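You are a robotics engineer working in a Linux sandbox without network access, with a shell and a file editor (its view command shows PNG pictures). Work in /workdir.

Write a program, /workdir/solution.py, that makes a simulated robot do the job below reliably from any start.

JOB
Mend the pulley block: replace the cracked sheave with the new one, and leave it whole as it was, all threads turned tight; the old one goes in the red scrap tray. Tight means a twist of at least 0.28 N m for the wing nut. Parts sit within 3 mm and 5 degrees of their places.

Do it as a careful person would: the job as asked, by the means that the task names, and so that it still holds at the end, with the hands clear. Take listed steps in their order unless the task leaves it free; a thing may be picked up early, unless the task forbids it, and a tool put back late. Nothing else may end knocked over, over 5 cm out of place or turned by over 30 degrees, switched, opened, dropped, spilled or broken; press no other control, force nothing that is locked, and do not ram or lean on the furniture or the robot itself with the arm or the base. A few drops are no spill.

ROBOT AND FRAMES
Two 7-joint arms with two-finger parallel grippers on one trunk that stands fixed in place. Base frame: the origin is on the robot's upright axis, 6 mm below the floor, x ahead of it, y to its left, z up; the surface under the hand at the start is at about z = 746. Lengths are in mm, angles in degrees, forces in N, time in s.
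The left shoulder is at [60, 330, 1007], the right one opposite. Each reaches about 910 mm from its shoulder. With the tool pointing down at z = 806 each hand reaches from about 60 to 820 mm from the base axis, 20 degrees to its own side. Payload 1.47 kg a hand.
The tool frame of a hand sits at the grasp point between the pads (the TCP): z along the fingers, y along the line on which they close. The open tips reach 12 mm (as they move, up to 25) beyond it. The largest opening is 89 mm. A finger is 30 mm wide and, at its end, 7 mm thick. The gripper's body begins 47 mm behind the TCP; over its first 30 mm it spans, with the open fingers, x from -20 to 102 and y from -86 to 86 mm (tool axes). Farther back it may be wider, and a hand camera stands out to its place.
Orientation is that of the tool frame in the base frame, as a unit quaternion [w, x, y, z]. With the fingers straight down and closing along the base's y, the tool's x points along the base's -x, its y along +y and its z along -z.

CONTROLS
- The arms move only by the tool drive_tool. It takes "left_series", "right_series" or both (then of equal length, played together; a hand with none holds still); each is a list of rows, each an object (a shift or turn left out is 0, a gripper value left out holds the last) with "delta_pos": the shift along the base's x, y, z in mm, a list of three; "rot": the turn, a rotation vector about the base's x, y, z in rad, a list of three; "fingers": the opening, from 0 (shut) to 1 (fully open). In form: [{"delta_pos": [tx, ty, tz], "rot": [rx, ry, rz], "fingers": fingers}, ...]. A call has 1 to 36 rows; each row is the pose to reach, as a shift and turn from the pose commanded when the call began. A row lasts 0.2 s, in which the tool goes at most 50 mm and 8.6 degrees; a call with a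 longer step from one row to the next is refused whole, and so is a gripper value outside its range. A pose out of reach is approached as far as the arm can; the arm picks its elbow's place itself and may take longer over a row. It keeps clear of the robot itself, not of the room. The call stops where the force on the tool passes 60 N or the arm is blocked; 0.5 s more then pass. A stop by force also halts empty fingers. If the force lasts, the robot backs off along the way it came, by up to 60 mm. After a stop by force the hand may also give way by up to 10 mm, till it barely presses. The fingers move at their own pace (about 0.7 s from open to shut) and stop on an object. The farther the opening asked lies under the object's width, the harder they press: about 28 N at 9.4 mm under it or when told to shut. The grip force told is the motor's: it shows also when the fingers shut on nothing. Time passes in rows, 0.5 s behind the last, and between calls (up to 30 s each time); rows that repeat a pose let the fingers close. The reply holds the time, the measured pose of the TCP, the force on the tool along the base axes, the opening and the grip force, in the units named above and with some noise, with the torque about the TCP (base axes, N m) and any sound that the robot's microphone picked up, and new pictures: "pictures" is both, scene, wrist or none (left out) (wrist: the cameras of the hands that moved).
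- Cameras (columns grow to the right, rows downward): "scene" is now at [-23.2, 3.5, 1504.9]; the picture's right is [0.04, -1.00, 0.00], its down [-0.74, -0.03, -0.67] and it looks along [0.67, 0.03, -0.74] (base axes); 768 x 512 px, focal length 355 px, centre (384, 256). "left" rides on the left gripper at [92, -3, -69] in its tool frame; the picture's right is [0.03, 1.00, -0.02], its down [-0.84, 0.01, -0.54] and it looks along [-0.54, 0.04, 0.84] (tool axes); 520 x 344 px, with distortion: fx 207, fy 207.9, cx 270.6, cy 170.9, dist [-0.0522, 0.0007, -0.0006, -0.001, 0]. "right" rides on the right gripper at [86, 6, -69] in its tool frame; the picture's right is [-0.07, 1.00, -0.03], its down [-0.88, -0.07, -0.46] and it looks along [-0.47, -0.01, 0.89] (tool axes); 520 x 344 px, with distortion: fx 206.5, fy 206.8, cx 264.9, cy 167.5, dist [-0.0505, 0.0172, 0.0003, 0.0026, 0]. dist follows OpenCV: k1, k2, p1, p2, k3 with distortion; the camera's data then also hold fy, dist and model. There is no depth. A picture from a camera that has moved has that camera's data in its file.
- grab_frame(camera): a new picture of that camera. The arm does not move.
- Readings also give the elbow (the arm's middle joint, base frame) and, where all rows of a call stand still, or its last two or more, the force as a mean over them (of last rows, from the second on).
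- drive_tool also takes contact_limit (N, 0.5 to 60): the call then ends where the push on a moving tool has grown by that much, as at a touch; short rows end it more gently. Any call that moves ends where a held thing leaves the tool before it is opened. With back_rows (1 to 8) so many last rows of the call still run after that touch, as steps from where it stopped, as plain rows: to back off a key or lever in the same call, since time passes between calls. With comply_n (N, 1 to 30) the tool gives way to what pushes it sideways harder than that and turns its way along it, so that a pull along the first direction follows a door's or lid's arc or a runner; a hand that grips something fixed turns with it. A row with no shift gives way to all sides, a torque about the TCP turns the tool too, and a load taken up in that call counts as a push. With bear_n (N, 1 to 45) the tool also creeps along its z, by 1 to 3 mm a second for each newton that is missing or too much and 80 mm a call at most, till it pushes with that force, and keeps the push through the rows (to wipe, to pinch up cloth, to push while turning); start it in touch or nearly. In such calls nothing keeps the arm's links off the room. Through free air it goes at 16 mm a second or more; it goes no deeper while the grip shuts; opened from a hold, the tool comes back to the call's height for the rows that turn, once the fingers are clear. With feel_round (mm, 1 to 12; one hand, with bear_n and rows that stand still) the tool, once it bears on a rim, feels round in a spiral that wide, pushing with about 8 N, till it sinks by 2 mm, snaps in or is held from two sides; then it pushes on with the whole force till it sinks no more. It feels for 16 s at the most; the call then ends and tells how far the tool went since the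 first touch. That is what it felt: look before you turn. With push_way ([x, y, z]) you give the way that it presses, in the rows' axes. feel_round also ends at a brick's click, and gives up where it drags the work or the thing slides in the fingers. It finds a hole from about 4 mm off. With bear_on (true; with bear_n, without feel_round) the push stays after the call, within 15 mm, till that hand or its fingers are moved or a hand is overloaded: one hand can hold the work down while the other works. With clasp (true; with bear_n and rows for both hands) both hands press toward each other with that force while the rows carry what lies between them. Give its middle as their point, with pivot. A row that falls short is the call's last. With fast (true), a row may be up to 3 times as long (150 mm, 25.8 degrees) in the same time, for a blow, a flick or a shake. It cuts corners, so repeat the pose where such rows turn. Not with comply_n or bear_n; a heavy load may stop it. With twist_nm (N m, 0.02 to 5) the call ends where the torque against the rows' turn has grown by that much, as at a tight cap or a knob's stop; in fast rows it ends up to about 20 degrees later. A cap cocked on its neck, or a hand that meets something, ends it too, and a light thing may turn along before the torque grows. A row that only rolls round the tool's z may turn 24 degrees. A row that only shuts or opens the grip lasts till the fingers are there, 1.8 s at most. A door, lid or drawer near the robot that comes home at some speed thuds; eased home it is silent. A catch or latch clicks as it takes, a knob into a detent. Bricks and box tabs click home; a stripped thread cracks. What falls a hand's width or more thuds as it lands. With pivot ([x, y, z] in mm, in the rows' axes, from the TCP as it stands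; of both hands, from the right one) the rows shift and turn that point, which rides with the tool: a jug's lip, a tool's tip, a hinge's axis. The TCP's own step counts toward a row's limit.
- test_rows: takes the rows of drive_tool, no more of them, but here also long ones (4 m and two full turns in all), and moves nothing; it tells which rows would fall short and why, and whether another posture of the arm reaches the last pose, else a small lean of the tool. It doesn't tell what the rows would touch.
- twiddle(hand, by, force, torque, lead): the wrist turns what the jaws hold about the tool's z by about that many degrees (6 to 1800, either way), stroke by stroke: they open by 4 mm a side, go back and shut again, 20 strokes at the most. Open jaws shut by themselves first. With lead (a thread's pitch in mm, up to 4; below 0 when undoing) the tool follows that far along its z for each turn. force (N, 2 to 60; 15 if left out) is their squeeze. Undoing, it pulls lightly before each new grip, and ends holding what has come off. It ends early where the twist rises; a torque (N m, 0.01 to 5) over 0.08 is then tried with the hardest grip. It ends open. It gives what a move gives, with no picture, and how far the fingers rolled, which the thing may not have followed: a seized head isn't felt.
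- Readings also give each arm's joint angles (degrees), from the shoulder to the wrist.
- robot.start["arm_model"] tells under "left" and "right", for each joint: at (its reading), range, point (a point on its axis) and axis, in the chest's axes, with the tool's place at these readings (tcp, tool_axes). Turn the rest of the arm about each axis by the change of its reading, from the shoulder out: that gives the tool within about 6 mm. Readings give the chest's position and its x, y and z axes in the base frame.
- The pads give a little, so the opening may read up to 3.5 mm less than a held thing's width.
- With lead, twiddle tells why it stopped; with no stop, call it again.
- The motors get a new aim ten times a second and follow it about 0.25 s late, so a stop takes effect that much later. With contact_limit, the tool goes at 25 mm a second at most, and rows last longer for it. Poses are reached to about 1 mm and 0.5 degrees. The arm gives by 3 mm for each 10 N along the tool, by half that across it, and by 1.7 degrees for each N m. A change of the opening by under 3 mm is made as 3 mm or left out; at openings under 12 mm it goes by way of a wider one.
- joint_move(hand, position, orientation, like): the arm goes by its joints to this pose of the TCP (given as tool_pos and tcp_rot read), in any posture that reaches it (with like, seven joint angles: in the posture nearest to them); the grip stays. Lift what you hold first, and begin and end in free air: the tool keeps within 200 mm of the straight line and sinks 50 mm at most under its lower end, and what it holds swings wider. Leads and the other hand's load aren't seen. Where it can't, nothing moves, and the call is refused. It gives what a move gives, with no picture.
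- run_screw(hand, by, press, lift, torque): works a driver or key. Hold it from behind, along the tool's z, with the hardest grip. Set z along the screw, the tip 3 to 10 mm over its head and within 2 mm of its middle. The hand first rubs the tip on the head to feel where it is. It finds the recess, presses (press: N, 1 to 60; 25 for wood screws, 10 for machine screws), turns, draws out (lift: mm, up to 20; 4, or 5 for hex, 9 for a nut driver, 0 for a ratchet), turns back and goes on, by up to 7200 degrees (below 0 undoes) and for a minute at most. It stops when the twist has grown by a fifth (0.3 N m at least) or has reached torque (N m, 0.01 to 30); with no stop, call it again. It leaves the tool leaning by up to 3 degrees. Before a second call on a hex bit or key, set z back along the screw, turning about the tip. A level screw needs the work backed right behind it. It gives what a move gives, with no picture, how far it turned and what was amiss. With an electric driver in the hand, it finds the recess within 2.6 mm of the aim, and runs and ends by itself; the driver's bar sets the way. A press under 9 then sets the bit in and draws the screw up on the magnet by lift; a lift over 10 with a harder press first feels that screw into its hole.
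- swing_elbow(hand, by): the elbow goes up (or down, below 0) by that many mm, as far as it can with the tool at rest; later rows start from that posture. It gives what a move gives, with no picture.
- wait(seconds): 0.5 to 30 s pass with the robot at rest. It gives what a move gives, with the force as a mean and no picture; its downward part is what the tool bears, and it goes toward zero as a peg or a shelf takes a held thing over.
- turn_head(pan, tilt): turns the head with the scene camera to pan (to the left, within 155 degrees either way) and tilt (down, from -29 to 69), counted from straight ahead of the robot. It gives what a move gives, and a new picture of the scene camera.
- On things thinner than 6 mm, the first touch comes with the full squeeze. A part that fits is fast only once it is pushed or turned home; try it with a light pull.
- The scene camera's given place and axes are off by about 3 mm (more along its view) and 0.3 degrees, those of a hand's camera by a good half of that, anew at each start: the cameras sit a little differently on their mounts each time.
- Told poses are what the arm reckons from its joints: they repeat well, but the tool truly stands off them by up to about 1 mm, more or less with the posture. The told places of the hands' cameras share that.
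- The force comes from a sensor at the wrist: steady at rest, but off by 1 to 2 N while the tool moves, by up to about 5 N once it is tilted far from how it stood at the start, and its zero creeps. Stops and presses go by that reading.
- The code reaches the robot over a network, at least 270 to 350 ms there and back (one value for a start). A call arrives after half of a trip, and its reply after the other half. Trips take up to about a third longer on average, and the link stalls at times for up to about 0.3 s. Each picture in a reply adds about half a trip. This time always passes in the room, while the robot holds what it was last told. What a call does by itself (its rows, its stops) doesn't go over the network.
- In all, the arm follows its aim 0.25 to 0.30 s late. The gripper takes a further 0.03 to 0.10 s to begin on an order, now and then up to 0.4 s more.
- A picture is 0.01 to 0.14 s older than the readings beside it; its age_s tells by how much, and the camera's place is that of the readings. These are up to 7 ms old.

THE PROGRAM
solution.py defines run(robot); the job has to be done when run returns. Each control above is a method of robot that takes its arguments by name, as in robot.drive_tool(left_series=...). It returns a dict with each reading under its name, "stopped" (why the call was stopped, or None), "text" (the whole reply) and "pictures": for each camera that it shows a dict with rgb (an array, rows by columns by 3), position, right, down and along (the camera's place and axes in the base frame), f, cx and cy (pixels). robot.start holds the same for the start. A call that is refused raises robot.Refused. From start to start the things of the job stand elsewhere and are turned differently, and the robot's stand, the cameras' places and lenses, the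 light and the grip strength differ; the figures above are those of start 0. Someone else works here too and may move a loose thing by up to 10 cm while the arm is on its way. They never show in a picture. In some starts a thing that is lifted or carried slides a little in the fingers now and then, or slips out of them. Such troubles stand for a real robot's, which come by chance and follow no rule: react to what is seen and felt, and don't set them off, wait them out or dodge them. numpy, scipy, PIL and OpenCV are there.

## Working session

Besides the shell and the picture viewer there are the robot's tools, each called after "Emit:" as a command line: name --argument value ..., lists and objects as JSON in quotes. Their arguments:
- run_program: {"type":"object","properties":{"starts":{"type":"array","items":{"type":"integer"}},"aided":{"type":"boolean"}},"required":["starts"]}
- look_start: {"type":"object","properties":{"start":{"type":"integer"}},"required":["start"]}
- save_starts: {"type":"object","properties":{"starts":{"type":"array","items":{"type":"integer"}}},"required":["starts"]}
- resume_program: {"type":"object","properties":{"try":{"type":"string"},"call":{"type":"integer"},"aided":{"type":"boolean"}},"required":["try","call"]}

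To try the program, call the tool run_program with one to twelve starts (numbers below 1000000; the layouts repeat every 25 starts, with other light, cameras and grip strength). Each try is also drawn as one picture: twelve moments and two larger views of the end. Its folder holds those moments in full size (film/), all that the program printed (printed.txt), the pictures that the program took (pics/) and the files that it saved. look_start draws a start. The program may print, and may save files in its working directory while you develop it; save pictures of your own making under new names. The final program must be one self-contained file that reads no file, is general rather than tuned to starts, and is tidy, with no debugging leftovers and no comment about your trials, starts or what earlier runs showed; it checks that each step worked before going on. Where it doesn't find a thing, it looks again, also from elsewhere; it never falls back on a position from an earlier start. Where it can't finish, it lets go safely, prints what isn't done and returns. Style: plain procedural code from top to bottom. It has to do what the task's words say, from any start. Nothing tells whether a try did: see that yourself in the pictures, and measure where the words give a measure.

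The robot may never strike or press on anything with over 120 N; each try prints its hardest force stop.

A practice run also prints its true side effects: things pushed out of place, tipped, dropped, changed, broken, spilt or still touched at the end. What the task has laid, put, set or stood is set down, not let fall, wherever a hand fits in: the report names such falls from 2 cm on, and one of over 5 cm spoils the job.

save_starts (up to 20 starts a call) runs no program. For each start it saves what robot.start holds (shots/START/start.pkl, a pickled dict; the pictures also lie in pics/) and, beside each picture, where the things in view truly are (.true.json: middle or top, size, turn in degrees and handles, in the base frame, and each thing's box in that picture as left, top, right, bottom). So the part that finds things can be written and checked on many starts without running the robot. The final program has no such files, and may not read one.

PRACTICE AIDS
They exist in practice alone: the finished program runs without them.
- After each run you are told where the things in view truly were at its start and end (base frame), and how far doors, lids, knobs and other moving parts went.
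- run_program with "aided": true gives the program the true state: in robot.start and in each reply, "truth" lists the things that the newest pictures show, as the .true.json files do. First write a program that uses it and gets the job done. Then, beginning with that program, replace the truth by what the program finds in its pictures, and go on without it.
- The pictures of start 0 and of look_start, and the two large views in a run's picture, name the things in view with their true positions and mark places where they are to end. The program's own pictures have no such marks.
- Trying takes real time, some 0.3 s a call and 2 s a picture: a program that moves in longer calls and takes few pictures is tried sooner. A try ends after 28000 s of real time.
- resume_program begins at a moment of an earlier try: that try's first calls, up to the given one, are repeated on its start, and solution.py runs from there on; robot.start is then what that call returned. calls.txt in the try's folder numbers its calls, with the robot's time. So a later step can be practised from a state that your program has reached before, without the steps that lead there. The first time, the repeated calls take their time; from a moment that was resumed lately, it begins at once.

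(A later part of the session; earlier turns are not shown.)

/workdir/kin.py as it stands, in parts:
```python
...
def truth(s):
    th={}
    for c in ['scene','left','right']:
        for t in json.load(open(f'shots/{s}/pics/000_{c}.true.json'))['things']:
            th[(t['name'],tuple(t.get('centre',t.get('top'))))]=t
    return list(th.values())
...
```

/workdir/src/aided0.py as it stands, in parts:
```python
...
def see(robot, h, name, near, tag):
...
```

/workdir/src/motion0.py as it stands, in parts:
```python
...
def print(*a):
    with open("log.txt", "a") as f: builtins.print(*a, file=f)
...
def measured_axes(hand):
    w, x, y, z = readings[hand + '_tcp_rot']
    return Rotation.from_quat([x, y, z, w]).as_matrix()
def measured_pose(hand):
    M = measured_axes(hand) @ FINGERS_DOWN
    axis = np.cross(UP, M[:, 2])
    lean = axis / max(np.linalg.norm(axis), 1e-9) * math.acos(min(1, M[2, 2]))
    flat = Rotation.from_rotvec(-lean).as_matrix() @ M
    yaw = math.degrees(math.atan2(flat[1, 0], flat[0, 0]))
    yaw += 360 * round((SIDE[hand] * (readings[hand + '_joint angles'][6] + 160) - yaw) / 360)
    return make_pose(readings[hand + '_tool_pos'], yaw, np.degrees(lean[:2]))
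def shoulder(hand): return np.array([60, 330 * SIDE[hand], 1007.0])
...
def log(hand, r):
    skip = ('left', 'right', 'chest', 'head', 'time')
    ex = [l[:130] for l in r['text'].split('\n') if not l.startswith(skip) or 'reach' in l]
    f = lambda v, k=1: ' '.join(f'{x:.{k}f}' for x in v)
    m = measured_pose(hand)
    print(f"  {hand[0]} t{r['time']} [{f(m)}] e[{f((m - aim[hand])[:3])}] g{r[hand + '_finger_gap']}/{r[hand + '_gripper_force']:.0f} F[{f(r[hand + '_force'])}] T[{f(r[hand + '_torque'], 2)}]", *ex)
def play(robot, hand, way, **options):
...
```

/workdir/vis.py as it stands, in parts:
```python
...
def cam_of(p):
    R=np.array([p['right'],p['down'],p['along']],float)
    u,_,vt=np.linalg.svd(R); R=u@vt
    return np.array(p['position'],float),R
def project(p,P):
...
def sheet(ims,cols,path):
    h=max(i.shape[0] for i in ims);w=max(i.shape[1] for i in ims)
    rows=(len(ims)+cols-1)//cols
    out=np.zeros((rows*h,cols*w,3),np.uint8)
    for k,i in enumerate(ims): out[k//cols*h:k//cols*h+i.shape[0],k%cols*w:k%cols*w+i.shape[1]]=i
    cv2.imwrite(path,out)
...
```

```bash
cd /workdir && cat > src/a_head.py <<'E'
"""Mend the pulley block: take it apart, swap the cracked sheave for the new one, and screw it together again.

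A pose is [x, y, z, yaw, lean about x, lean about y] in mm and degrees. A thing's pose is that of the middle of its foot,
with its length along x; a hand's pose is that of its grasp point, with the fingers down when the lean is zero.
"""
import math

import cv2
import numpy as np
from scipy.spatial import ConvexHull
from scipy.spatial.transform import Rotation

UP = np.array([0.0, 0.0, 1.0])
FINGERS_DOWN = np.diag([-1.0, 1.0, -1.0])
SIDE = {'left': 1, 'right': -1}
OTHER = {'left': 'right', 'right': 'left'}


# ---------------------------------------------------------------- poses

def make_pose(point, yaw=0.0, lean=(0.0, 0.0)):
    return np.array([*point, yaw, *lean], float)


def turn(x=0.0, y=0.0, z=0.0):
    """Rotation matrix of a rotation vector in degrees."""
    return cv2.Rodrigues(np.radians([float(x), float(y), float(z)]))[0]


def axes_of(pose):
    return turn(pose[4], pose[5]) @ turn(z=pose[3])


def pose_of(point, axes, yaw_near=0.0):
    """Pose with these axes; of the yaws that fit, the one nearest to yaw_near."""
    hinge = np.cross(UP, axes[:, 2])
    lean = hinge / max(np.linalg.norm(hinge), 1e-9) * math.degrees(math.acos(np.clip(axes[2, 2], -1, 1)))
    flat = turn(*-lean) @ axes
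    return make_pose(point, nearest_yaw(math.degrees(math.atan2(flat[1, 0], flat[0, 0])), yaw_near, 360), lean[:2])


def nearest_yaw(yaw, near, period=180):
    return yaw + period * round((near - yaw) / period)


def placed(points, pose):
    """Points given in a pose's own frame, in the base frame."""
    return np.asarray(points, float) @ axes_of(pose).T + pose[:3]


def within(points, pose):
    """Points given in the base frame, in a pose's own frame."""
    return (np.asarray(points, float) - pose[:3]) @ axes_of(pose)


def raised(pose, height):
    return pose + [0, 0, height, 0, 0, 0]


def shifted(pose, offset):
    """The pose moved along its own axes."""
    return make_pose(placed(offset, pose), pose[3], pose[4:])

E
cat > src/b_shapes.py <<'E'

# ---------------------------------------------------------------- shapes: lists of convex bodies

def body(corners):
    """Convex body with its face planes and short pieces of its edges (middle, run, normals of both faces)."""
    corners = np.array(corners, float)
    hull = ConvexHull(corners)
    spacing = max(1.5, np.ptp(corners, axis=0).max() / 40)
    pieces = []
    for i, (triangle, neighbours) in enumerate(zip(hull.simplices, hull.neighbors)):
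        for k, j in enumerate(neighbours):
            first, second = hull.equations[[i, j], :3]
            if j > i and first @ second < 0.9999:
                a, b = corners[np.delete(triangle, k)]
                count = max(1, round(np.linalg.norm(b - a) / spacing))
                pieces += [[a + (b - a) * (n + 0.5) / count, (b - a) / count, first, second] for n in range(count)]
    return {'corners': corners, 'planes': np.unique(hull.equations.round(6), axis=0), 'edges': np.array(pieces)}


def prism(outline, low, high):
    return body([(x, y, z) for x, y in outline for z in (low, high)])


def box(xs, ys, zs):
    return prism([(x, y) for x in xs for y in ys], *zs)


def circle(radius, x=0.0, y=0.0, corners=24):
    return [(x + radius * math.cos(a), y + radius * math.sin(a)) for a in np.arange(corners) * 2 * math.pi / corners]


def lathed(*profile):
    return body([(x, y, z) for radius, z in profile for x, y in circle(radius, corners=36)])


def hole(radius, z, x=0.0, y=0.0):
    """A bore shows as a circle on the face around it."""
    return prism(circle(radius, x, y, 16), z - 0.05, z)


def laid(shape, axes):
    """The shape turned over, resting on its lowest point, and the matching pose of the unturned shape."""
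    corners = np.vstack([part['corners'] for part in shape]) @ axes.T
    origin = -np.append((corners.min(0) + corners.max(0))[:2] / 2, corners[:, 2].min())
    return [body(part['corners'] @ axes.T + origin) for part in shape], origin


STUD_X = 57.0
ENDS = (1, -1)
CHEEK_END = [(x, y) for x, y in circle(29, 51, corners=12) if x > 50]
CHEEK_OUTLINE = [(end * x, y) for end in ENDS for x, y in CHEEK_END]
SPACER_OUTLINE = [(x, y) for x, y in circle(28, 50.5, corners=12) if x > 50] + [(38, 28), (38, -28)]


def spacers(low):
    return [prism([(end * x, y) for x, y in SPACER_OUTLINE], low, low + 18) for end in ENDS]


JIG = ([box((-110, 110), (-55, 55), (0, 12))]
       + [box((end * 38, end * 74), (side * 30.5, side * 46), (12, 22)) for end in ENDS for side in ENDS]
       + [box((end * 82, end * 98), (-20, 20), (12, 22)) for end in ENDS]
       + [hole(3.5, 12.5, end * 96, side * 40) for end in ENDS for side in ENDS])
HOOK_CHEEK = ([prism(CHEEK_OUTLINE, 12, 26), prism(circle(5.5, corners=12), 26, 89)] + spacers(26)
              + [prism(circle(4, end * STUD_X, corners=12), 44, 98) for end in ENDS])
HOOK = [prism(circle(30, -128, corners=12), 29, 41), box((-100, -80), (-6, 6), (29, 41))]
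TOP_CHEEK = [prism(CHEEK_OUTLINE, 0, 14), hole(7, 14)] + [hole(5.5, 14, end * STUD_X) for end in ENDS]
MIDDLE_CHEEK = ([prism(CHEEK_OUTLINE, 0, 10), hole(7, 10)] + spacers(10)
                + [hole(5.5, 28, end * STUD_X) for end in ENDS])
SHEAVE = [lathed((25, 0), (25, 2.5), (19, 8)), lathed((19, 8), (25, 13.5), (25, 16)), hole(6.5, 16)]
WING = [(7, 2), (19, 7), (22, 16), (21, 24), (14, 24), (7, 10)]
NUT = ([prism(circle(8.5), 0, 10.5), hole(4, 10.5)]
       + [body([(end * x, y, z) for x, z in WING for y in (-2, 2)]) for end in ENDS])
TRAY = ([box((-60, 60), (-50, 50), (0, 3.5))] + [box((-60, 60), (end * 47, end * 50), (0, 30)) for end in ENDS]
        + [box((end * 57, end * 60), (-50, 50), (0, 30)) for end in ENDS])


def finger_reach(gap):
    """How far the finger tips stand out beyond the grasp point; they swing on links as they close."""
    return math.sqrt(55 ** 2 - (gap / 2 - 8.9) ** 2) - 30


def gripper_shape(gap):
    """Fingers, links, body with camera, and wrist, in the frame of the hand's pose."""
    tip, pad = -finger_reach(gap), gap / 2
    fingers = [body([(x, side * (pad + y), tip + z) for x in (-15, 15) for y, z in ((0, 0), (7, 0), (0, 45), (14, 45))])
               for side in ENDS]
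    links = [body([(x, side * y, z) for x in (-18, 18)
                   for y, z in ((pad + 4, tip + 35), (pad + 26, tip + 45), (pad + 30, tip + 60), (10, 75), (60, 75))])
             for side in ENDS]
    return fingers + links

E
cat > src/c_see.py <<'E'

# ---------------------------------------------------------------- pictures

def make_view(picture, mount=np.zeros(6)):
    """A picture prepared for matching, with its camera corrected by mount (shift and turn in the camera's axes)."""
    left, _, right = np.linalg.svd(np.array([picture['right'], picture['down'], picture['along']], float))
    rgb = cv2.GaussianBlur(picture['rgb'].astype(np.float32), (0, 0), 0.7)
    tones = np.sqrt(rgb + 10)
    tones = np.dstack([tones.mean(2), 1.5 * (tones[..., 0] - tones[..., 1]), tones[..., 1] - tones[..., 2]])
    view = {'rgb': rgb, 'warmth': np.log((rgb[..., 0] + 6) / (0.6 * rgb[..., 1] + 0.4 * rgb[..., 2] + 6)),
            'slopes': [cv2.Scharr(tones, -1, 1, 0) / 32, cv2.Scharr(tones, -1, 0, 1) / 32],
            'place': np.array(picture['position'], float), 'axes': left @ right,
            'focus': np.array([picture['f'], picture.get('fy', picture['f'])]),
            'centre': np.array([picture['cx'], picture['cy']]), 'lens': picture.get('dist', np.zeros(5)), 'hiders': []}
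    return remounted(view, mount)


def remounted(view, mount):
    return dict(view, place=view['place'] + mount[:3] @ view['axes'], axes=turn(*mount[3:]) @ view['axes'])


def project(view, points):
    """Pixels of base-frame points; far outside the picture for points that the camera cannot see."""
    ahead = (points - view['place']) @ view['axes'].T
    x, y = np.moveaxis(np.clip(ahead[..., :2] / np.maximum(ahead[..., 2:], 1e-3), -9, 9), -1, 0)
    k1, k2, p1, p2, k3 = view['lens']
    r2 = np.minimum(x * x + y * y, 3.5)
    radial = 1 + r2 * (k1 + r2 * (k2 + r2 * k3))
    bent = [x * radial + 2 * p1 * x * y + p2 * (r2 + 2 * x * x), y * radial + p1 * (r2 + 2 * y * y) + 2 * p2 * x * y]
    return np.stack(bent, -1) * view['focus'] + view['centre']


def sample(image, pixels):
    """Values of an image on a two-dimensional array of pixels."""
    return cv2.remap(image, pixels.astype(np.float32), None, cv2.INTER_LINEAR, borderMode=cv2.BORDER_REPLICATE)


def in_picture(view, pixels):
    return np.all((pixels > 3) & (pixels < np.array(view['rgb'].shape[1::-1]) - 4), -1)


def hidden(points, eye, shape):
    """Which points have one of the shape's bodies between them and the eye."""
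    result = np.zeros(len(points), bool)
    for part in shape:
        normals, offsets = part['planes'][:, :3], part['planes'][:, 3] + 0.3
        here, there = points @ normals.T + offsets, normals @ eye + offsets
        crossing = here / (here - there + 1e-9)
        enters = np.where(here > there, crossing, 0).max(1)
        result |= np.maximum(enters, 0) < np.where(here < there, crossing, 1).min(1)
    return result


def visible_edges(view, shape, pose):
    """Outlines and creases that the camera should see: points on the shape, pixels, normals, lengths in pixels."""
    points, runs, first, second = np.vstack([part['edges'] for part in shape]).transpose(1, 0, 2)
    eye = within(view['place'], pose)
    first_faces, second_faces = (np.sum((eye - points) * normal, 1) > 0 for normal in (first, second))
    shown = (first_faces != second_faces) | (first_faces & (np.sum(first * second, 1) < 0.3))
    points, runs = points[shown], runs[shown]
    pixels = project(view, placed(points, pose))
    shown = in_picture(view, pixels) & ~hidden(points, eye, shape)
    for other, at in view['hiders']:
        shown &= ~hidden(within(placed(points, pose), at), within(view['place'], at), other)
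    points, pixels = points[shown], pixels[shown]
    runs = project(view, placed(points + runs[shown], pose)) - pixels
    lengths = np.linalg.norm(runs, axis=1) + 1e-9
    return points, pixels, runs[:, ::-1] * [1, -1] / lengths[:, None], lengths


def edge_strength(view, pixels, normals, steps):
    """From 0 to 1, how clearly an edge of the expected direction runs at these steps along each normal."""
    where = pixels[:, None] + steps[None, :, None] * normals[:, None]
    dx, dy = (sample(slope, where) for slope in view['slopes'])
    nx, ny = normals[:, 0, None, None], normals[:, 1, None, None]
    across, along = np.linalg.norm(dx * nx + dy * ny, axis=2), np.linalg.norm(dy * nx - dx * ny, axis=2)
    clear = np.maximum(across - 1.5 * along, 0)
    return across, clear / (clear + 0.12)


def fit(views, shape, pose, spread, mount_spread=np.zeros(6), widths=(4, 3, 2, 1.5, 1, 1, 1)):
    """Pull the shape's edges onto those in the pictures. The spreads say how far the pose and the camera's mount
    may be off. Gives the pose, the mount's correction, and from 0 to 1 how well the edges are matched."""
    scale, change, match = np.concatenate([spread, mount_spread]), np.zeros(12), 0.0
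    free = np.flatnonzero(scale)
    for width in widths:
        steps = np.arange(-2 * width - 0.5, 2 * width + 0.6, 0.25)
        normal, pull = np.eye(len(free)), -change[free] / scale[free]
        matched = total = 0.0
        for view in views:
            seen = remounted(view, change[6:])
            points, pixels, normals, lengths = visible_edges(seen, shape, pose + change[:6])
            if len(points) < 10:
                continue
            across, strength = edge_strength(seen, pixels, normals, steps)
            across = cv2.GaussianBlur(across, (9, 1), 2)
            crest = (across >= np.roll(across, 1, 1)) & (across > np.roll(across, -1, 1))
            merit = strength * crest * np.exp(-0.5 * (steps / width) ** 2)
            weights = merit.max(1) ** 2 * lengths / 4
            nudges = change + 0.01 * np.eye(12)[free]
            slopes = np.array([np.sum((project(remounted(view, n[6:]), placed(points, pose + n[:6])) - pixels) * normals, 1)
                               for n in nudges]) * scale[free, None] / 0.01
            normal += (slopes * weights) @ slopes.T
            pull += (slopes * weights) @ steps[merit.argmax(1)]
            matched, total = matched + merit.max(1) @ lengths, total + lengths.sum()
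        change[free] += np.linalg.solve(normal, pull) * scale[free]
        match = matched / max(total, 1e-9)
    return pose + change[:6], change[6:], match

E
cat > dev.py <<'E'
import pickle, glob, os, sys
for f in sorted(glob.glob('/workdir/src/[a-z]_*.py')): exec(compile(open(f).read(), f, 'exec'))
from vis import sheet
np.set_printoptions(precision=2, suppress=True, linewidth=200)
def load(f):
    d = pickle.load(open(f, 'rb')); v = make_view(d['pic']); d['view'] = v
    if d['cam'] != 'scene':
        h = d['cam']; w, x, y, z = d['S'][h + '_tcp_rot']
        d['hand'] = pose_of(d['S'][h + '_tool_pos'], Rotation.from_quat([x, y, z, w]).as_matrix() @ FINGERS_DOWN)
        v['hiders'] = [(gripper_shape(d['S'][h + '_finger_gap'])[:4], d['hand'])]
    v['raw'] = d['pic']['rgb']
    return d
def moved(shape, off): return [body(p['corners'] + off) for p in shape]
def overlay(v, items, s=3, box=None, at=None, half=60):
    im = cv2.resize(np.ascontiguousarray(v.get('raw', v['rgb'].astype(np.uint8))[..., ::-1]), None, fx=s, fy=s, interpolation=cv2.INTER_CUBIC)
    for shape, pose, *col in items:
        _, px, n, l = visible_edges(v, shape, pose)
        for p in px: cv2.circle(im, tuple(int(round(x * 16)) for x in (p + .5) * s - .5), 14, col[0] if col else (255, 0, 255), -1, cv2.LINE_AA, 4)
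    if at is not None:
        c = (project(v, np.array(at[:3])) * s).astype(int); h = half * s
        im = cv2.copyMakeBorder(im, h, h, h, h, 0); c = np.clip(c, 0, np.array(im.shape[1::-1]) - 2 * h)
        return im[c[1]:c[1] + 2 * h, c[0]:c[0] + 2 * h].copy()
    return im if box is None else im[box[1] * s:box[3] * s, box[0] * s:box[2] * s].copy()
def tpose(t): return make_pose([*t['centre'][:2], t['foot_top_z'][0]], t['yaw'])
def label(im, s): cv2.putText(im, s, (3, 14), 0, 0.45, (255, 255, 255), 1, cv2.LINE_AA); return im
E
cat > /tmp/s.py <<'E'
exec(open('/workdir/dev.py').read())
import time
FULL=JIG+HOOK_CHEEK+moved(MIDDLE_CHEEK,[0,0,44])+moved(TOP_CHEEK,[0,0,72])+moved(NUT,[57,0,86])+moved(NUT,[-57,0,86])
for s in (1,3,6,8,12,16,22,24):
    D=[load(f'runs/009_start{s}/{n}.pkl') for n in ('c90','c180','c270','d270','d90')]
    from kin import truth
    t=[t for t in truth(s) if t['name']=='top cheek'][0]
    p0=raised(tpose(t),-72)
    t0=time.time()
    p,m,q=fit([d['view'] for d in D],FULL,p0,[5,5,0,3,0,0],[2,2,3,.2,.2,.2])
    p3,m3,q3=fit([d['view'] for d in D[:3]],FULL,p0+[2,-2,0,1,0,0],[5,5,0,3,0,0],[2,2,3,.2,.2,.2])
    print(s,D[0]['cam'],(p-p0)[:4],m,round(q,2),'|',(p3-p0)[:4],m3,round(time.time()-t0,1))
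    if s==12: sheet([overlay(remounted(d['view'],m),[(FULL,p),(*d['view']['hiders'][0],(0,255,255))],2) for d in D[:4]],2,'mine/o1.png')
E
python3 /tmp/s.py
```

```text
1 left [-0.07 -0.54  0.    0.25] [-2.53  0.2   3.77  0.1  -0.15 -0.16] 0.58 | [ 0.02 -0.5   0.    0.34] [-2.11  0.4   3.63  0.06 -0.06 -0.08] 1.2
3 right [0.04 0.48 0.   0.23] [ 1.25  0.37 -3.53  0.14 -0.34 -0.15] 0.52 | [0.34 0.04 0.   0.32] [ 1.37  0.6  -4.4   0.04 -0.26 -0.11] 1.2
6 right [ 0.72 -0.44  0.    0.1 ] [ 0.31 -0.18 -1.58 -0.11 -0.04 -0.03] 0.58 | [ 0.76 -0.52  0.    0.1 ] [ 0.1  -0.13 -1.54 -0.12 -0.08 -0.04] 1.2
8 right [-0.93  0.42  0.   -0.44] [ 1.72  0.52 -2.4   0.13 -0.1  -0.03] 0.58 | [ 0.54 -0.2   0.   -0.15] [-0.22  0.39 -0.94 -0.07 -0.12 -0.08] 1.2
12 left [ 0.04 -0.03  0.   -0.49] [-1.11 -0.68  2.68  0.16  0.03 -0.02] 0.57 | [ 0.12 -0.11  0.   -0.45] [-1.22 -0.36  2.68  0.09 -0.01 -0.02] 1.2
16 right [-0.03  0.17  0.   -0.26] [ 0.54  0.37 -3.13 -0.01 -0.11 -0.04] 0.55 | [ 0.74 -0.29  0.    0.13] [-0.66  0.44 -3.33 -0.05 -0.29 -0.16] 1.2
22 left [-0.17  0.15  0.    0.23] [-2.23  1.77 -1.51 -0.01 -0.2  -0.18] 0.55 | [-0.11  0.03  0.    0.23] [-2.36  1.94 -1.79 -0.06 -0.23 -0.19] 1.1
24 right [-1.1 -0.7  0.  -0.2] [-0.17 -0.98 -4.56 -0.09 -0.02 -0.04] 0.52 | [-0.03 -1.08  0.    1.28] [ 0.16  1.87 -3.08 -0.42 -0.01 -0.03] 1.1
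```

View /workdir/mine/o1.png

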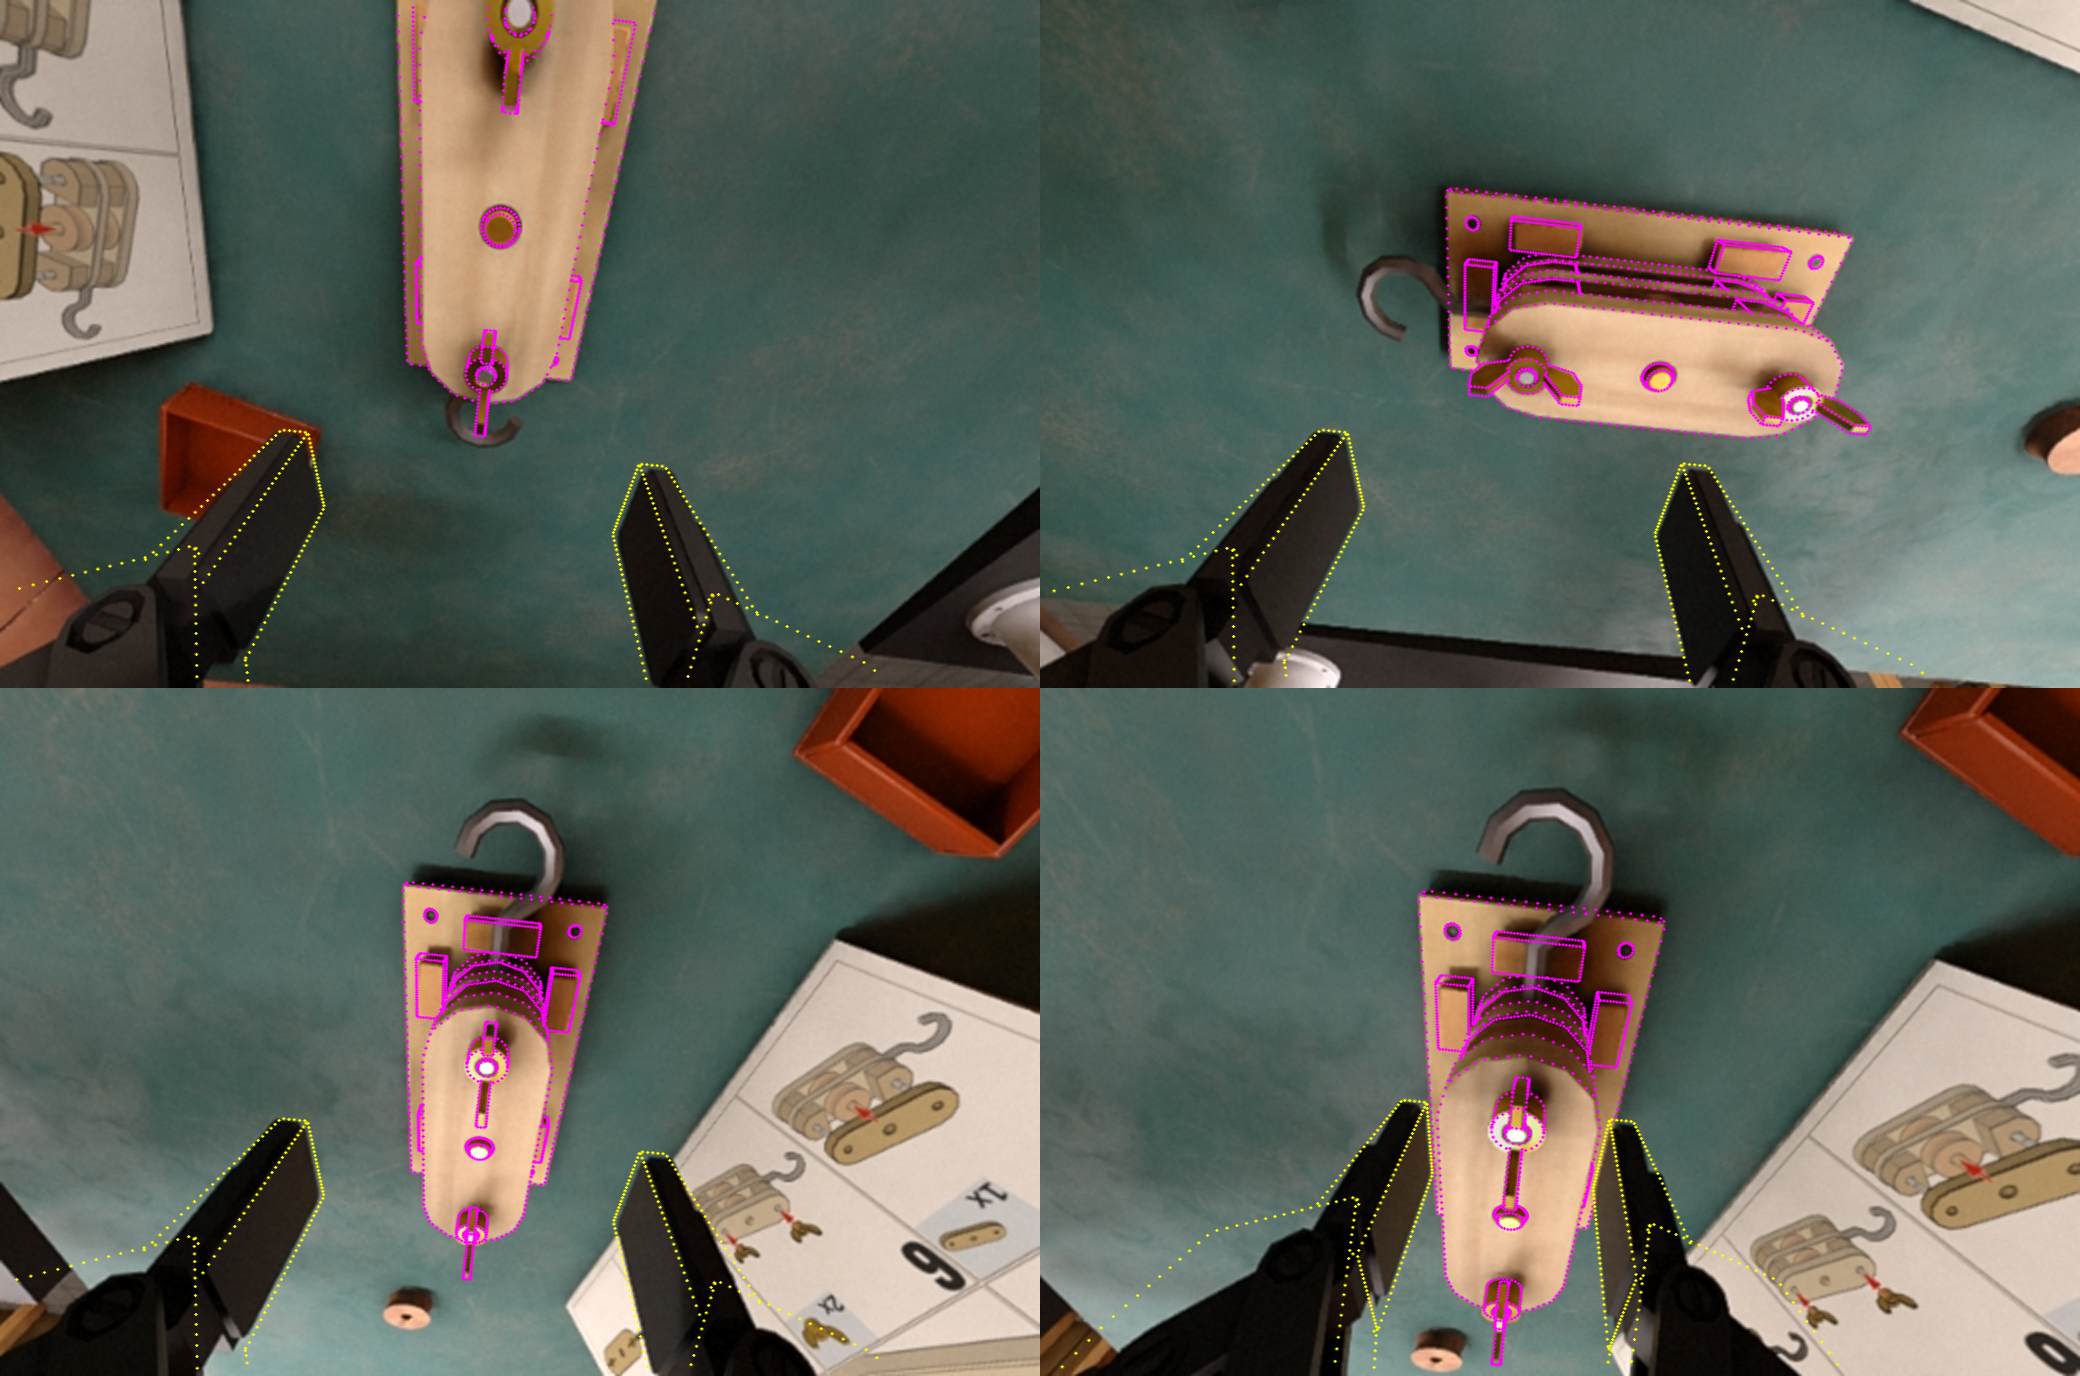

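```bash
cd /workdir && cat > /tmp/dims.py <<'E'
exec(open('/workdir/dev.py').read())
from kin import truth
P=dict(bx=110,by=55,bz=12,c0=38,c1=74,cy0=30.5,cy1=46,cz=22,e0=82,e1=98,ey=20,sx=96,sy=40,sr=3.5,R=29,X=51,sR=28,sX=50.5,s0=38,ar=5.5,tr=4,stx=57,h0=7,h1=5.5,boss=8.5,bh=10.5,nh=4,wt=2,
 w0z=2,w1x=19,w1z=7,w2x=22,w2z=16,w3x=21,w3z=24,w4x=14,w4z=24,w5z=10,fl=2.5,gr=19,shr=25,shh=6.5)
def build(P):
    g=type('o',(),P)
    co=[(e*x,y) for e in ENDS for x,y in circle(g.R,g.X,corners=12) if x>g.X-1]
    so=[(x,y) for x,y in circle(g.sR,g.sX,corners=12) if x>g.sX-1]+[(g.s0,g.sR),(g.s0,-g.sR)]
    sp=lambda lo:[prism([(e*x,y) for x,y in so],lo,lo+18) for e in ENDS]
    J=[box((-g.bx,g.bx),(-g.by,g.by),(0,g.bz))]+[box((e*g.c0,e*g.c1),(s*g.cy0,s*g.cy1),(g.bz,g.cz)) for e in ENDS for s in ENDS]+[box((e*g.e0,e*g.e1),(-g.ey,g.ey),(g.bz,g.cz)) for e in ENDS]+[hole(g.sr,12.5,e*g.sx,s*g.sy) for e in ENDS for s in ENDS]
    J+=[prism(co,12,26),prism(circle(g.ar,corners=12),26,89)]+sp(26)+[prism(circle(g.tr,e*g.stx,corners=12),44,98) for e in ENDS]
    top=[prism(co,72,86),hole(g.h0,86)]+[hole(g.h1,86,e*g.stx) for e in ENDS]
    mid=[prism(co,44,54),hole(g.h0,54)]+sp(54)+[hole(g.h1,72,e*g.stx) for e in ENDS]
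    sh=lambda z:[lathed((g.shr,z),(g.shr,z+g.fl),(g.gr,z+8)),lathed((g.gr,z+8),(g.shr,z+16-g.fl),(g.shr,z+16)),hole(g.shh,z+16)]
    W=[(7,g.w0z),(g.w1x,g.w1z),(g.w2x,g.w2z),(g.w3x,g.w3z),(g.w4x,g.w4z),(7,g.w5z)]
    nuts=sum([[prism(circle(g.boss,c),86,86+g.bh),hole(g.nh,86+g.bh,c)]+[body([(c+e*x,y,86+z) for x,z in W for y in (-g.wt,g.wt)]) for e in ENDS] for c in (g.stx,-g.stx)],[])
    return {'wing':J+sh(26)+mid+sh(54)+top+nuts,'top':J+sh(26)+mid+sh(54)+top,'sheave':J+sh(26)+mid+sh(54),'middle':J+sh(26)+mid,'cracked':J+sh(26)}
G={}
for s in (1,3,6,8,12,16,22,24):
    D=[load(f'runs/009_start{s}/{n}.pkl') for n in ('c90','c180','c270','d270','d90')]
    t=[t for t in truth(s) if t['name']=='top cheek'][0]
    G[s]=(D,raised(tpose(t),-72))
def refit(M):
    out=[]
    for s,(D,p0) in G.items():
        p,m,q=fit([d['view'] for d in D],M['wing'],p0,[5,5,0,3,0,0],[2,2,4,.2,.2,.2],(6,5,4,4,3,3,2,2,1.5,1,1,1))
        print(s,(p-p0)[:4],m,round(q,3))
        out+=[(remounted(d['view'],m),'wing',p) for d in D]
        if s in (1,12,16,22):
          for n in ('09_top_hover','10_top_around','15_sheave_hover','16_sheave_around','21_middle_hover','22_middle_around','27_cracked_hover','28_cracked_around'):
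            f=f'runs/010_start{s}/{n}.pkl'
            if os.path.exists(f):
                d=load(f)
                if d['cam']!=D[0]['cam']: continue
                k=n.split('_')[1]; v=remounted(d['view'],m)
                out.append((v,k,fit([v],M[k],p,[1,1,.5,.3,0,0],widths=(2,1,1))[0]))
    return out
def score(M,V):
    tot=n=0
    for v,k,p in V:
        _,px,nr,l=visible_edges(v,M[k],p); a,s=edge_strength(v,px,nr,np.zeros(1))
        tot+=np.sqrt(a[:,0]*s[:,0])@l; n+=l.sum()
    return tot/n
import itertools
for it in range(2):
    V=refit(build(P)); print(len(V))
    V=[x for i,x in enumerate(V) if i%2==it]
    best=score(build(P),V)
    for k in P:
        step=0.6 if it==0 else 0.3
        for sg in (1,-1):
            ok=False
            for _ in range(5):
                Q=dict(P); Q[k]+=sg*step; sc=score(build(Q),V)
                if sc>best: best=sc; P=Q; ok=True
                else: break
            if ok: break
    print(best,{k:round(v,1) for k,v in P.items()},flush=True)
refit(build(P))
E
time python3 /tmp/dims.py
```

```text
1 [-0.07 -0.66  0.    0.24] [-2.54  0.35  3.85  0.07 -0.16 -0.16] 0.586
3 [-0.09  0.32  0.    0.34] [ 2.38  1.12 -4.77 -0.06 -0.05  0.02] 0.573
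6 [ 0.73 -0.44  0.    0.1 ] [ 0.31 -0.18 -1.59 -0.11 -0.04 -0.03] 0.577
8 [-1.12  0.57  0.   -0.33] [ 2.61  1.11 -2.49  0.    0.1   0.1 ] 0.604
12 [ 0.03 -0.19  0.   -0.5 ] [-1.15 -0.42  2.82  0.11  0.02 -0.03] 0.575
16 [-0.04  0.17  0.   -0.25] [ 0.62  0.42 -3.16 -0.03 -0.09 -0.03] 0.555
22 [-0.19  0.19  0.    0.19] [-2.33  2.08 -1.52 -0.09 -0.22 -0.19] 0.55
24 [-1.14 -0.91  0.   -0.16] [ 0.15 -1.1  -4.97 -0.09  0.05  0.01] 0.53
72
0.7336594796860152 {'bx': 110, 'by': 55, 'bz': 12.6, 'c0': 36.8, 'c1': 72.2, 'cy0': 29.9, 'cy1': 44.8, 'cz': 21.4, 'e0': 82, 'e1': 98, 'ey': 19.4, 'sx': 95.4, 'sy': 40, 'sr': 3.5, 'R': 29, 'X': 51.6, 'sR': 27.4, 'sX': 50.5, 's0': 38, 'ar': 6.1, 'tr': 4, 'stx': 57, 'h0': 7.6, 'h1': 5.5, 'boss': 8.5, 'bh': 11.1, 'nh': 5.2, 'wt': 2, 'w0z': 2.6, 'w1x': 16.6, 'w1z': 7, 'w2x': 20.8, 'w2z': 14.2, 'w3x': 21, 'w3z': 23.4, 'w4x': 14, 'w4z': 24, 'w5z': 10, 'fl': 1.3, 'gr': 17.2, 'shr': 25.6, 'shh': 7.1}
1 [-0.07 -0.6   0.    0.27] [-2.6  -0.13  3.65  0.23 -0.18 -0.19] 0.61
3 [-0.05  0.32  0.    0.3 ] [ 2.17  0.78 -4.71  0.07 -0.11 -0.02] 0.595
6 [ 0.74 -0.62  0.    0.07] [ 0.27 -0.81 -1.98  0.08 -0.05 -0.04] 0.604
8 [-1.07  0.57  0.   -0.36] [ 2.31  0.7  -2.5   0.16  0.04  0.06] 0.639
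12 [ 0.02 -0.47  0.   -0.47] [-1.11 -0.76  2.63  0.24  0.02 -0.03] 0.605
16 [-0.03  0.04  0.   -0.32] [ 0.5  -0.39 -3.4   0.19 -0.13 -0.06] 0.582
22 [-0.13  0.28  0.    0.25] [-2.34  1.06 -1.9   0.21 -0.23 -0.18] 0.586
24 [-1.09 -0.98  0.   -0.19] [ 0.08 -1.48 -5.25  0.02  0.03 -0.  ] 0.575
72
0.7537832656430272 {'bx': 110.3, 'by': 55, 'bz': 12.6, 'c0': 36.8, 'c1': 72.2, 'cy0': 31.1, 'cy1': 44.8, 'cz': 21.1, 'e0': 82, 'e1': 98.3, 'ey': 19.4, 'sx': 95.1, 'sy': 40, 'sr': 3.8, 'R': 28.7, 'X': 52.2, 'sR': 27.7, 'sX': 50.8, 's0': 38.6, 'ar': 6.1, 'tr': 3.7, 'stx': 57.3, 'h0': 7.6, 'h1': 5.5, 'boss': 8.8, 'bh': 11.1, 'nh': 4.9, 'wt': 1.7, 'w0z': 1.7, 'w1x': 16.9, 'w1z': 7, 'w2x': 21.1, 'w2z': 14.5, 'w3x': 21.3, 'w3z': 23.1, 'w4x': 14, 'w4z': 24, 'w5z': 10, 'fl': 1.3, 'gr': 17.5, 'shr': 26.2, 'shh': 7.1}
1 [-0.03 -0.67  0.    0.26] [-2.53 -0.45  3.75  0.31 -0.18 -0.19] 0.612
3 [-0.03  0.42  0.    0.27] [ 2.07  0.43 -4.89  0.15 -0.13 -0.04] 0.613
6 [ 0.74 -0.46  0.    0.11] [ 0.38 -1.03 -2.02  0.12 -0.02 -0.02] 0.612
8 [-1.07  0.71  0.   -0.33] [ 2.32  0.51 -2.53  0.2   0.05  0.07] 0.656
12 [-0.05 -0.49  0.   -0.53] [-1.32 -0.65  2.63  0.2  -0.03 -0.07] 0.613
16 [ 0.03  0.19  0.   -0.3 ] [ 0.6  -0.48 -3.33  0.2  -0.1  -0.05] 0.593
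22 [-0.16  0.18  0.    0.2 ] [-2.37  1.15 -1.94  0.17 -0.24 -0.19] 0.598
24 [-1.1  -0.79  0.   -0.18] [ 0.1  -1.71 -5.31  0.06  0.04 -0.  ] 0.585
real	4m20.832s
user	8m18.322s
sys	0m0.950s
```

```bash
cd /workdir && python3 - <<'E'
s=open('src/b_shapes.py').read()
s=s.replace("circle(28, 50.5, corners=12) if x > 50] + [(38, 28), (38, -28)]","circle(27.5, 51, corners=12) if x > 50] + [(38, 27.5), (38, -27.5)]")
s=s.replace("(end * 38, end * 74), (side * 30.5, side * 46)","(end * 37, end * 72), (side * 30.5, side * 45)").replace("(-20, 20), (12, 22)","(-19.5, 19.5), (12, 22)").replace("end * 96","end * 95")
s=s.replace("circle(5.5, corners=12)","circle(6, corners=12)").replace("hole(7, 14)","hole(7.5, 14)").replace("hole(7, 10)","hole(7.5, 10)")
s=s.replace("(25, 2.5), (19, 8)), lathed((19, 8), (25, 13.5), (25, 16)), hole(6.5, 16)","(25, 1.5), (18, 8)), lathed((18, 8), (25, 14.5), (25, 16)), hole(7, 16)")
s=s.replace("[(7, 2), (19, 7), (22, 16), (21, 24), (14, 24), (7, 10)]","[(7, 2), (17, 7), (21.5, 15), (21.5, 23.5), (14, 24), (7, 10)]").replace("0, 10.5), hole(4, 10.5)","0, 11), hole(5, 11)")
s=s.replace("((pad + 4, tip + 35), (pad + 26, tip + 45), (pad + 30, tip + 60), (10, 75), (60, 75))","((pad + 4, tip + 38), (pad + 16, tip + 42), (pad + 21, tip + 58), (10, 75), (55, 75))").replace("for x in (-18, 18)","for x in (-16, 16)")
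open('src/b_shapes.py','w').write(s)
E
cat > /tmp/s.py <<'E'
exec(open('/workdir/dev.py').read())
fs=['runs/010_start12/'+n for n in ('08_wing_parked','74_wing_around','32_cracked_parked','33_cracked_hover')]+['runs/010_start6/07_wing_carried','runs/010_start6/04_wing_parked','runs/010_start22/08_wing_parked','runs/010_start1/32_cracked_parked']
ims=[]
for f in fs:
    if not os.path.exists(f+'.pkl'): print('no',f); continue
    d=load(f+'.pkl'); v=d['view']; w=v['warmth']; print(f,np.percentile(w,[5,25,50,75]))
    ims+=[cv2.resize(overlay(v,[(*v['hiders'][0],(0,255,255))],1),None,fx=.8,fy=.8),cv2.resize(cv2.applyColorMap(np.clip((w+.6)/1.0*255,0,255).astype(np.uint8),cv2.COLORMAP_JET),None,fx=.8,fy=.8)]
sheet(ims,4,'mine/o1.png')
d=load('runs/010_start12/74_wing_around.pkl'); v=d['view']
for x in (-20,-30,-40):
  for z in (60,65,70,75,80,90): print(x,z,project(v,placed([[x,0,z],[x,45,z]],d['hand'])).round().tolist())
E
python3 /tmp/s.py
```

```text
runs/010_start12/08_wing_parked [-0.31 -0.26 -0.2  -0.11]
runs/010_start12/74_wing_around [-0.35 -0.3  -0.25 -0.2 ]
runs/010_start12/32_cracked_parked [-0.28 -0.23 -0.2  -0.13]
runs/010_start12/33_cracked_hover [-0.27 -0.22 -0.17 -0.09]
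runs/010_start6/07_wing_carried [-0.22 -0.18 -0.15  0.18]
runs/010_start6/04_wing_parked [-0.22 -0.19 -0.16 -0.12]
runs/010_start22/08_wing_parked [-0.27 -0.21 -0.16 -0.04]
runs/010_start1/32_cracked_parked [-0.18 -0.14 -0.1   0.15]
-20 60 [[247.0, 388.0], [419.0, 388.0]]
-20 65 [[245.0, 418.0], [431.0, 417.0]]
-20 70 [[244.0, 453.0], [448.0, 453.0]]
-20 75 [[242.0, 496.0], [470.0, 502.0]]
-20 80 [[239.0, 559.0], [499.0, 565.0]]
-20 90 [[229.0, 764.0], [592.0, 765.0]]
-30 60 [[247.0, 381.0], [441.0, 380.0]]
-30 65 [[246.0, 414.0], [458.0, 412.0]]
-30 70 [[244.0, 454.0], [481.0, 456.0]]
-30 75 [[242.0, 508.0], [513.0, 514.0]]
-30 80 [[238.0, 588.0], [556.0, 593.0]]
-30 90 [[224.0, 879.0], [709.0, 875.0]]
-40 60 [[248.0, 371.0], [470.0, 369.0]]
-40 65 [[247.0, 409.0], [493.0, 406.0]]
-40 70 [[245.0, 456.0], [528.0, 460.0]]
-40 75 [[242.0, 525.0], [576.0, 533.0]]
-40 80 [[237.0, 632.0], [644.0, 638.0]]
-40 90 [[213.0, 1119.0], [945.0, 1097.0]]
```

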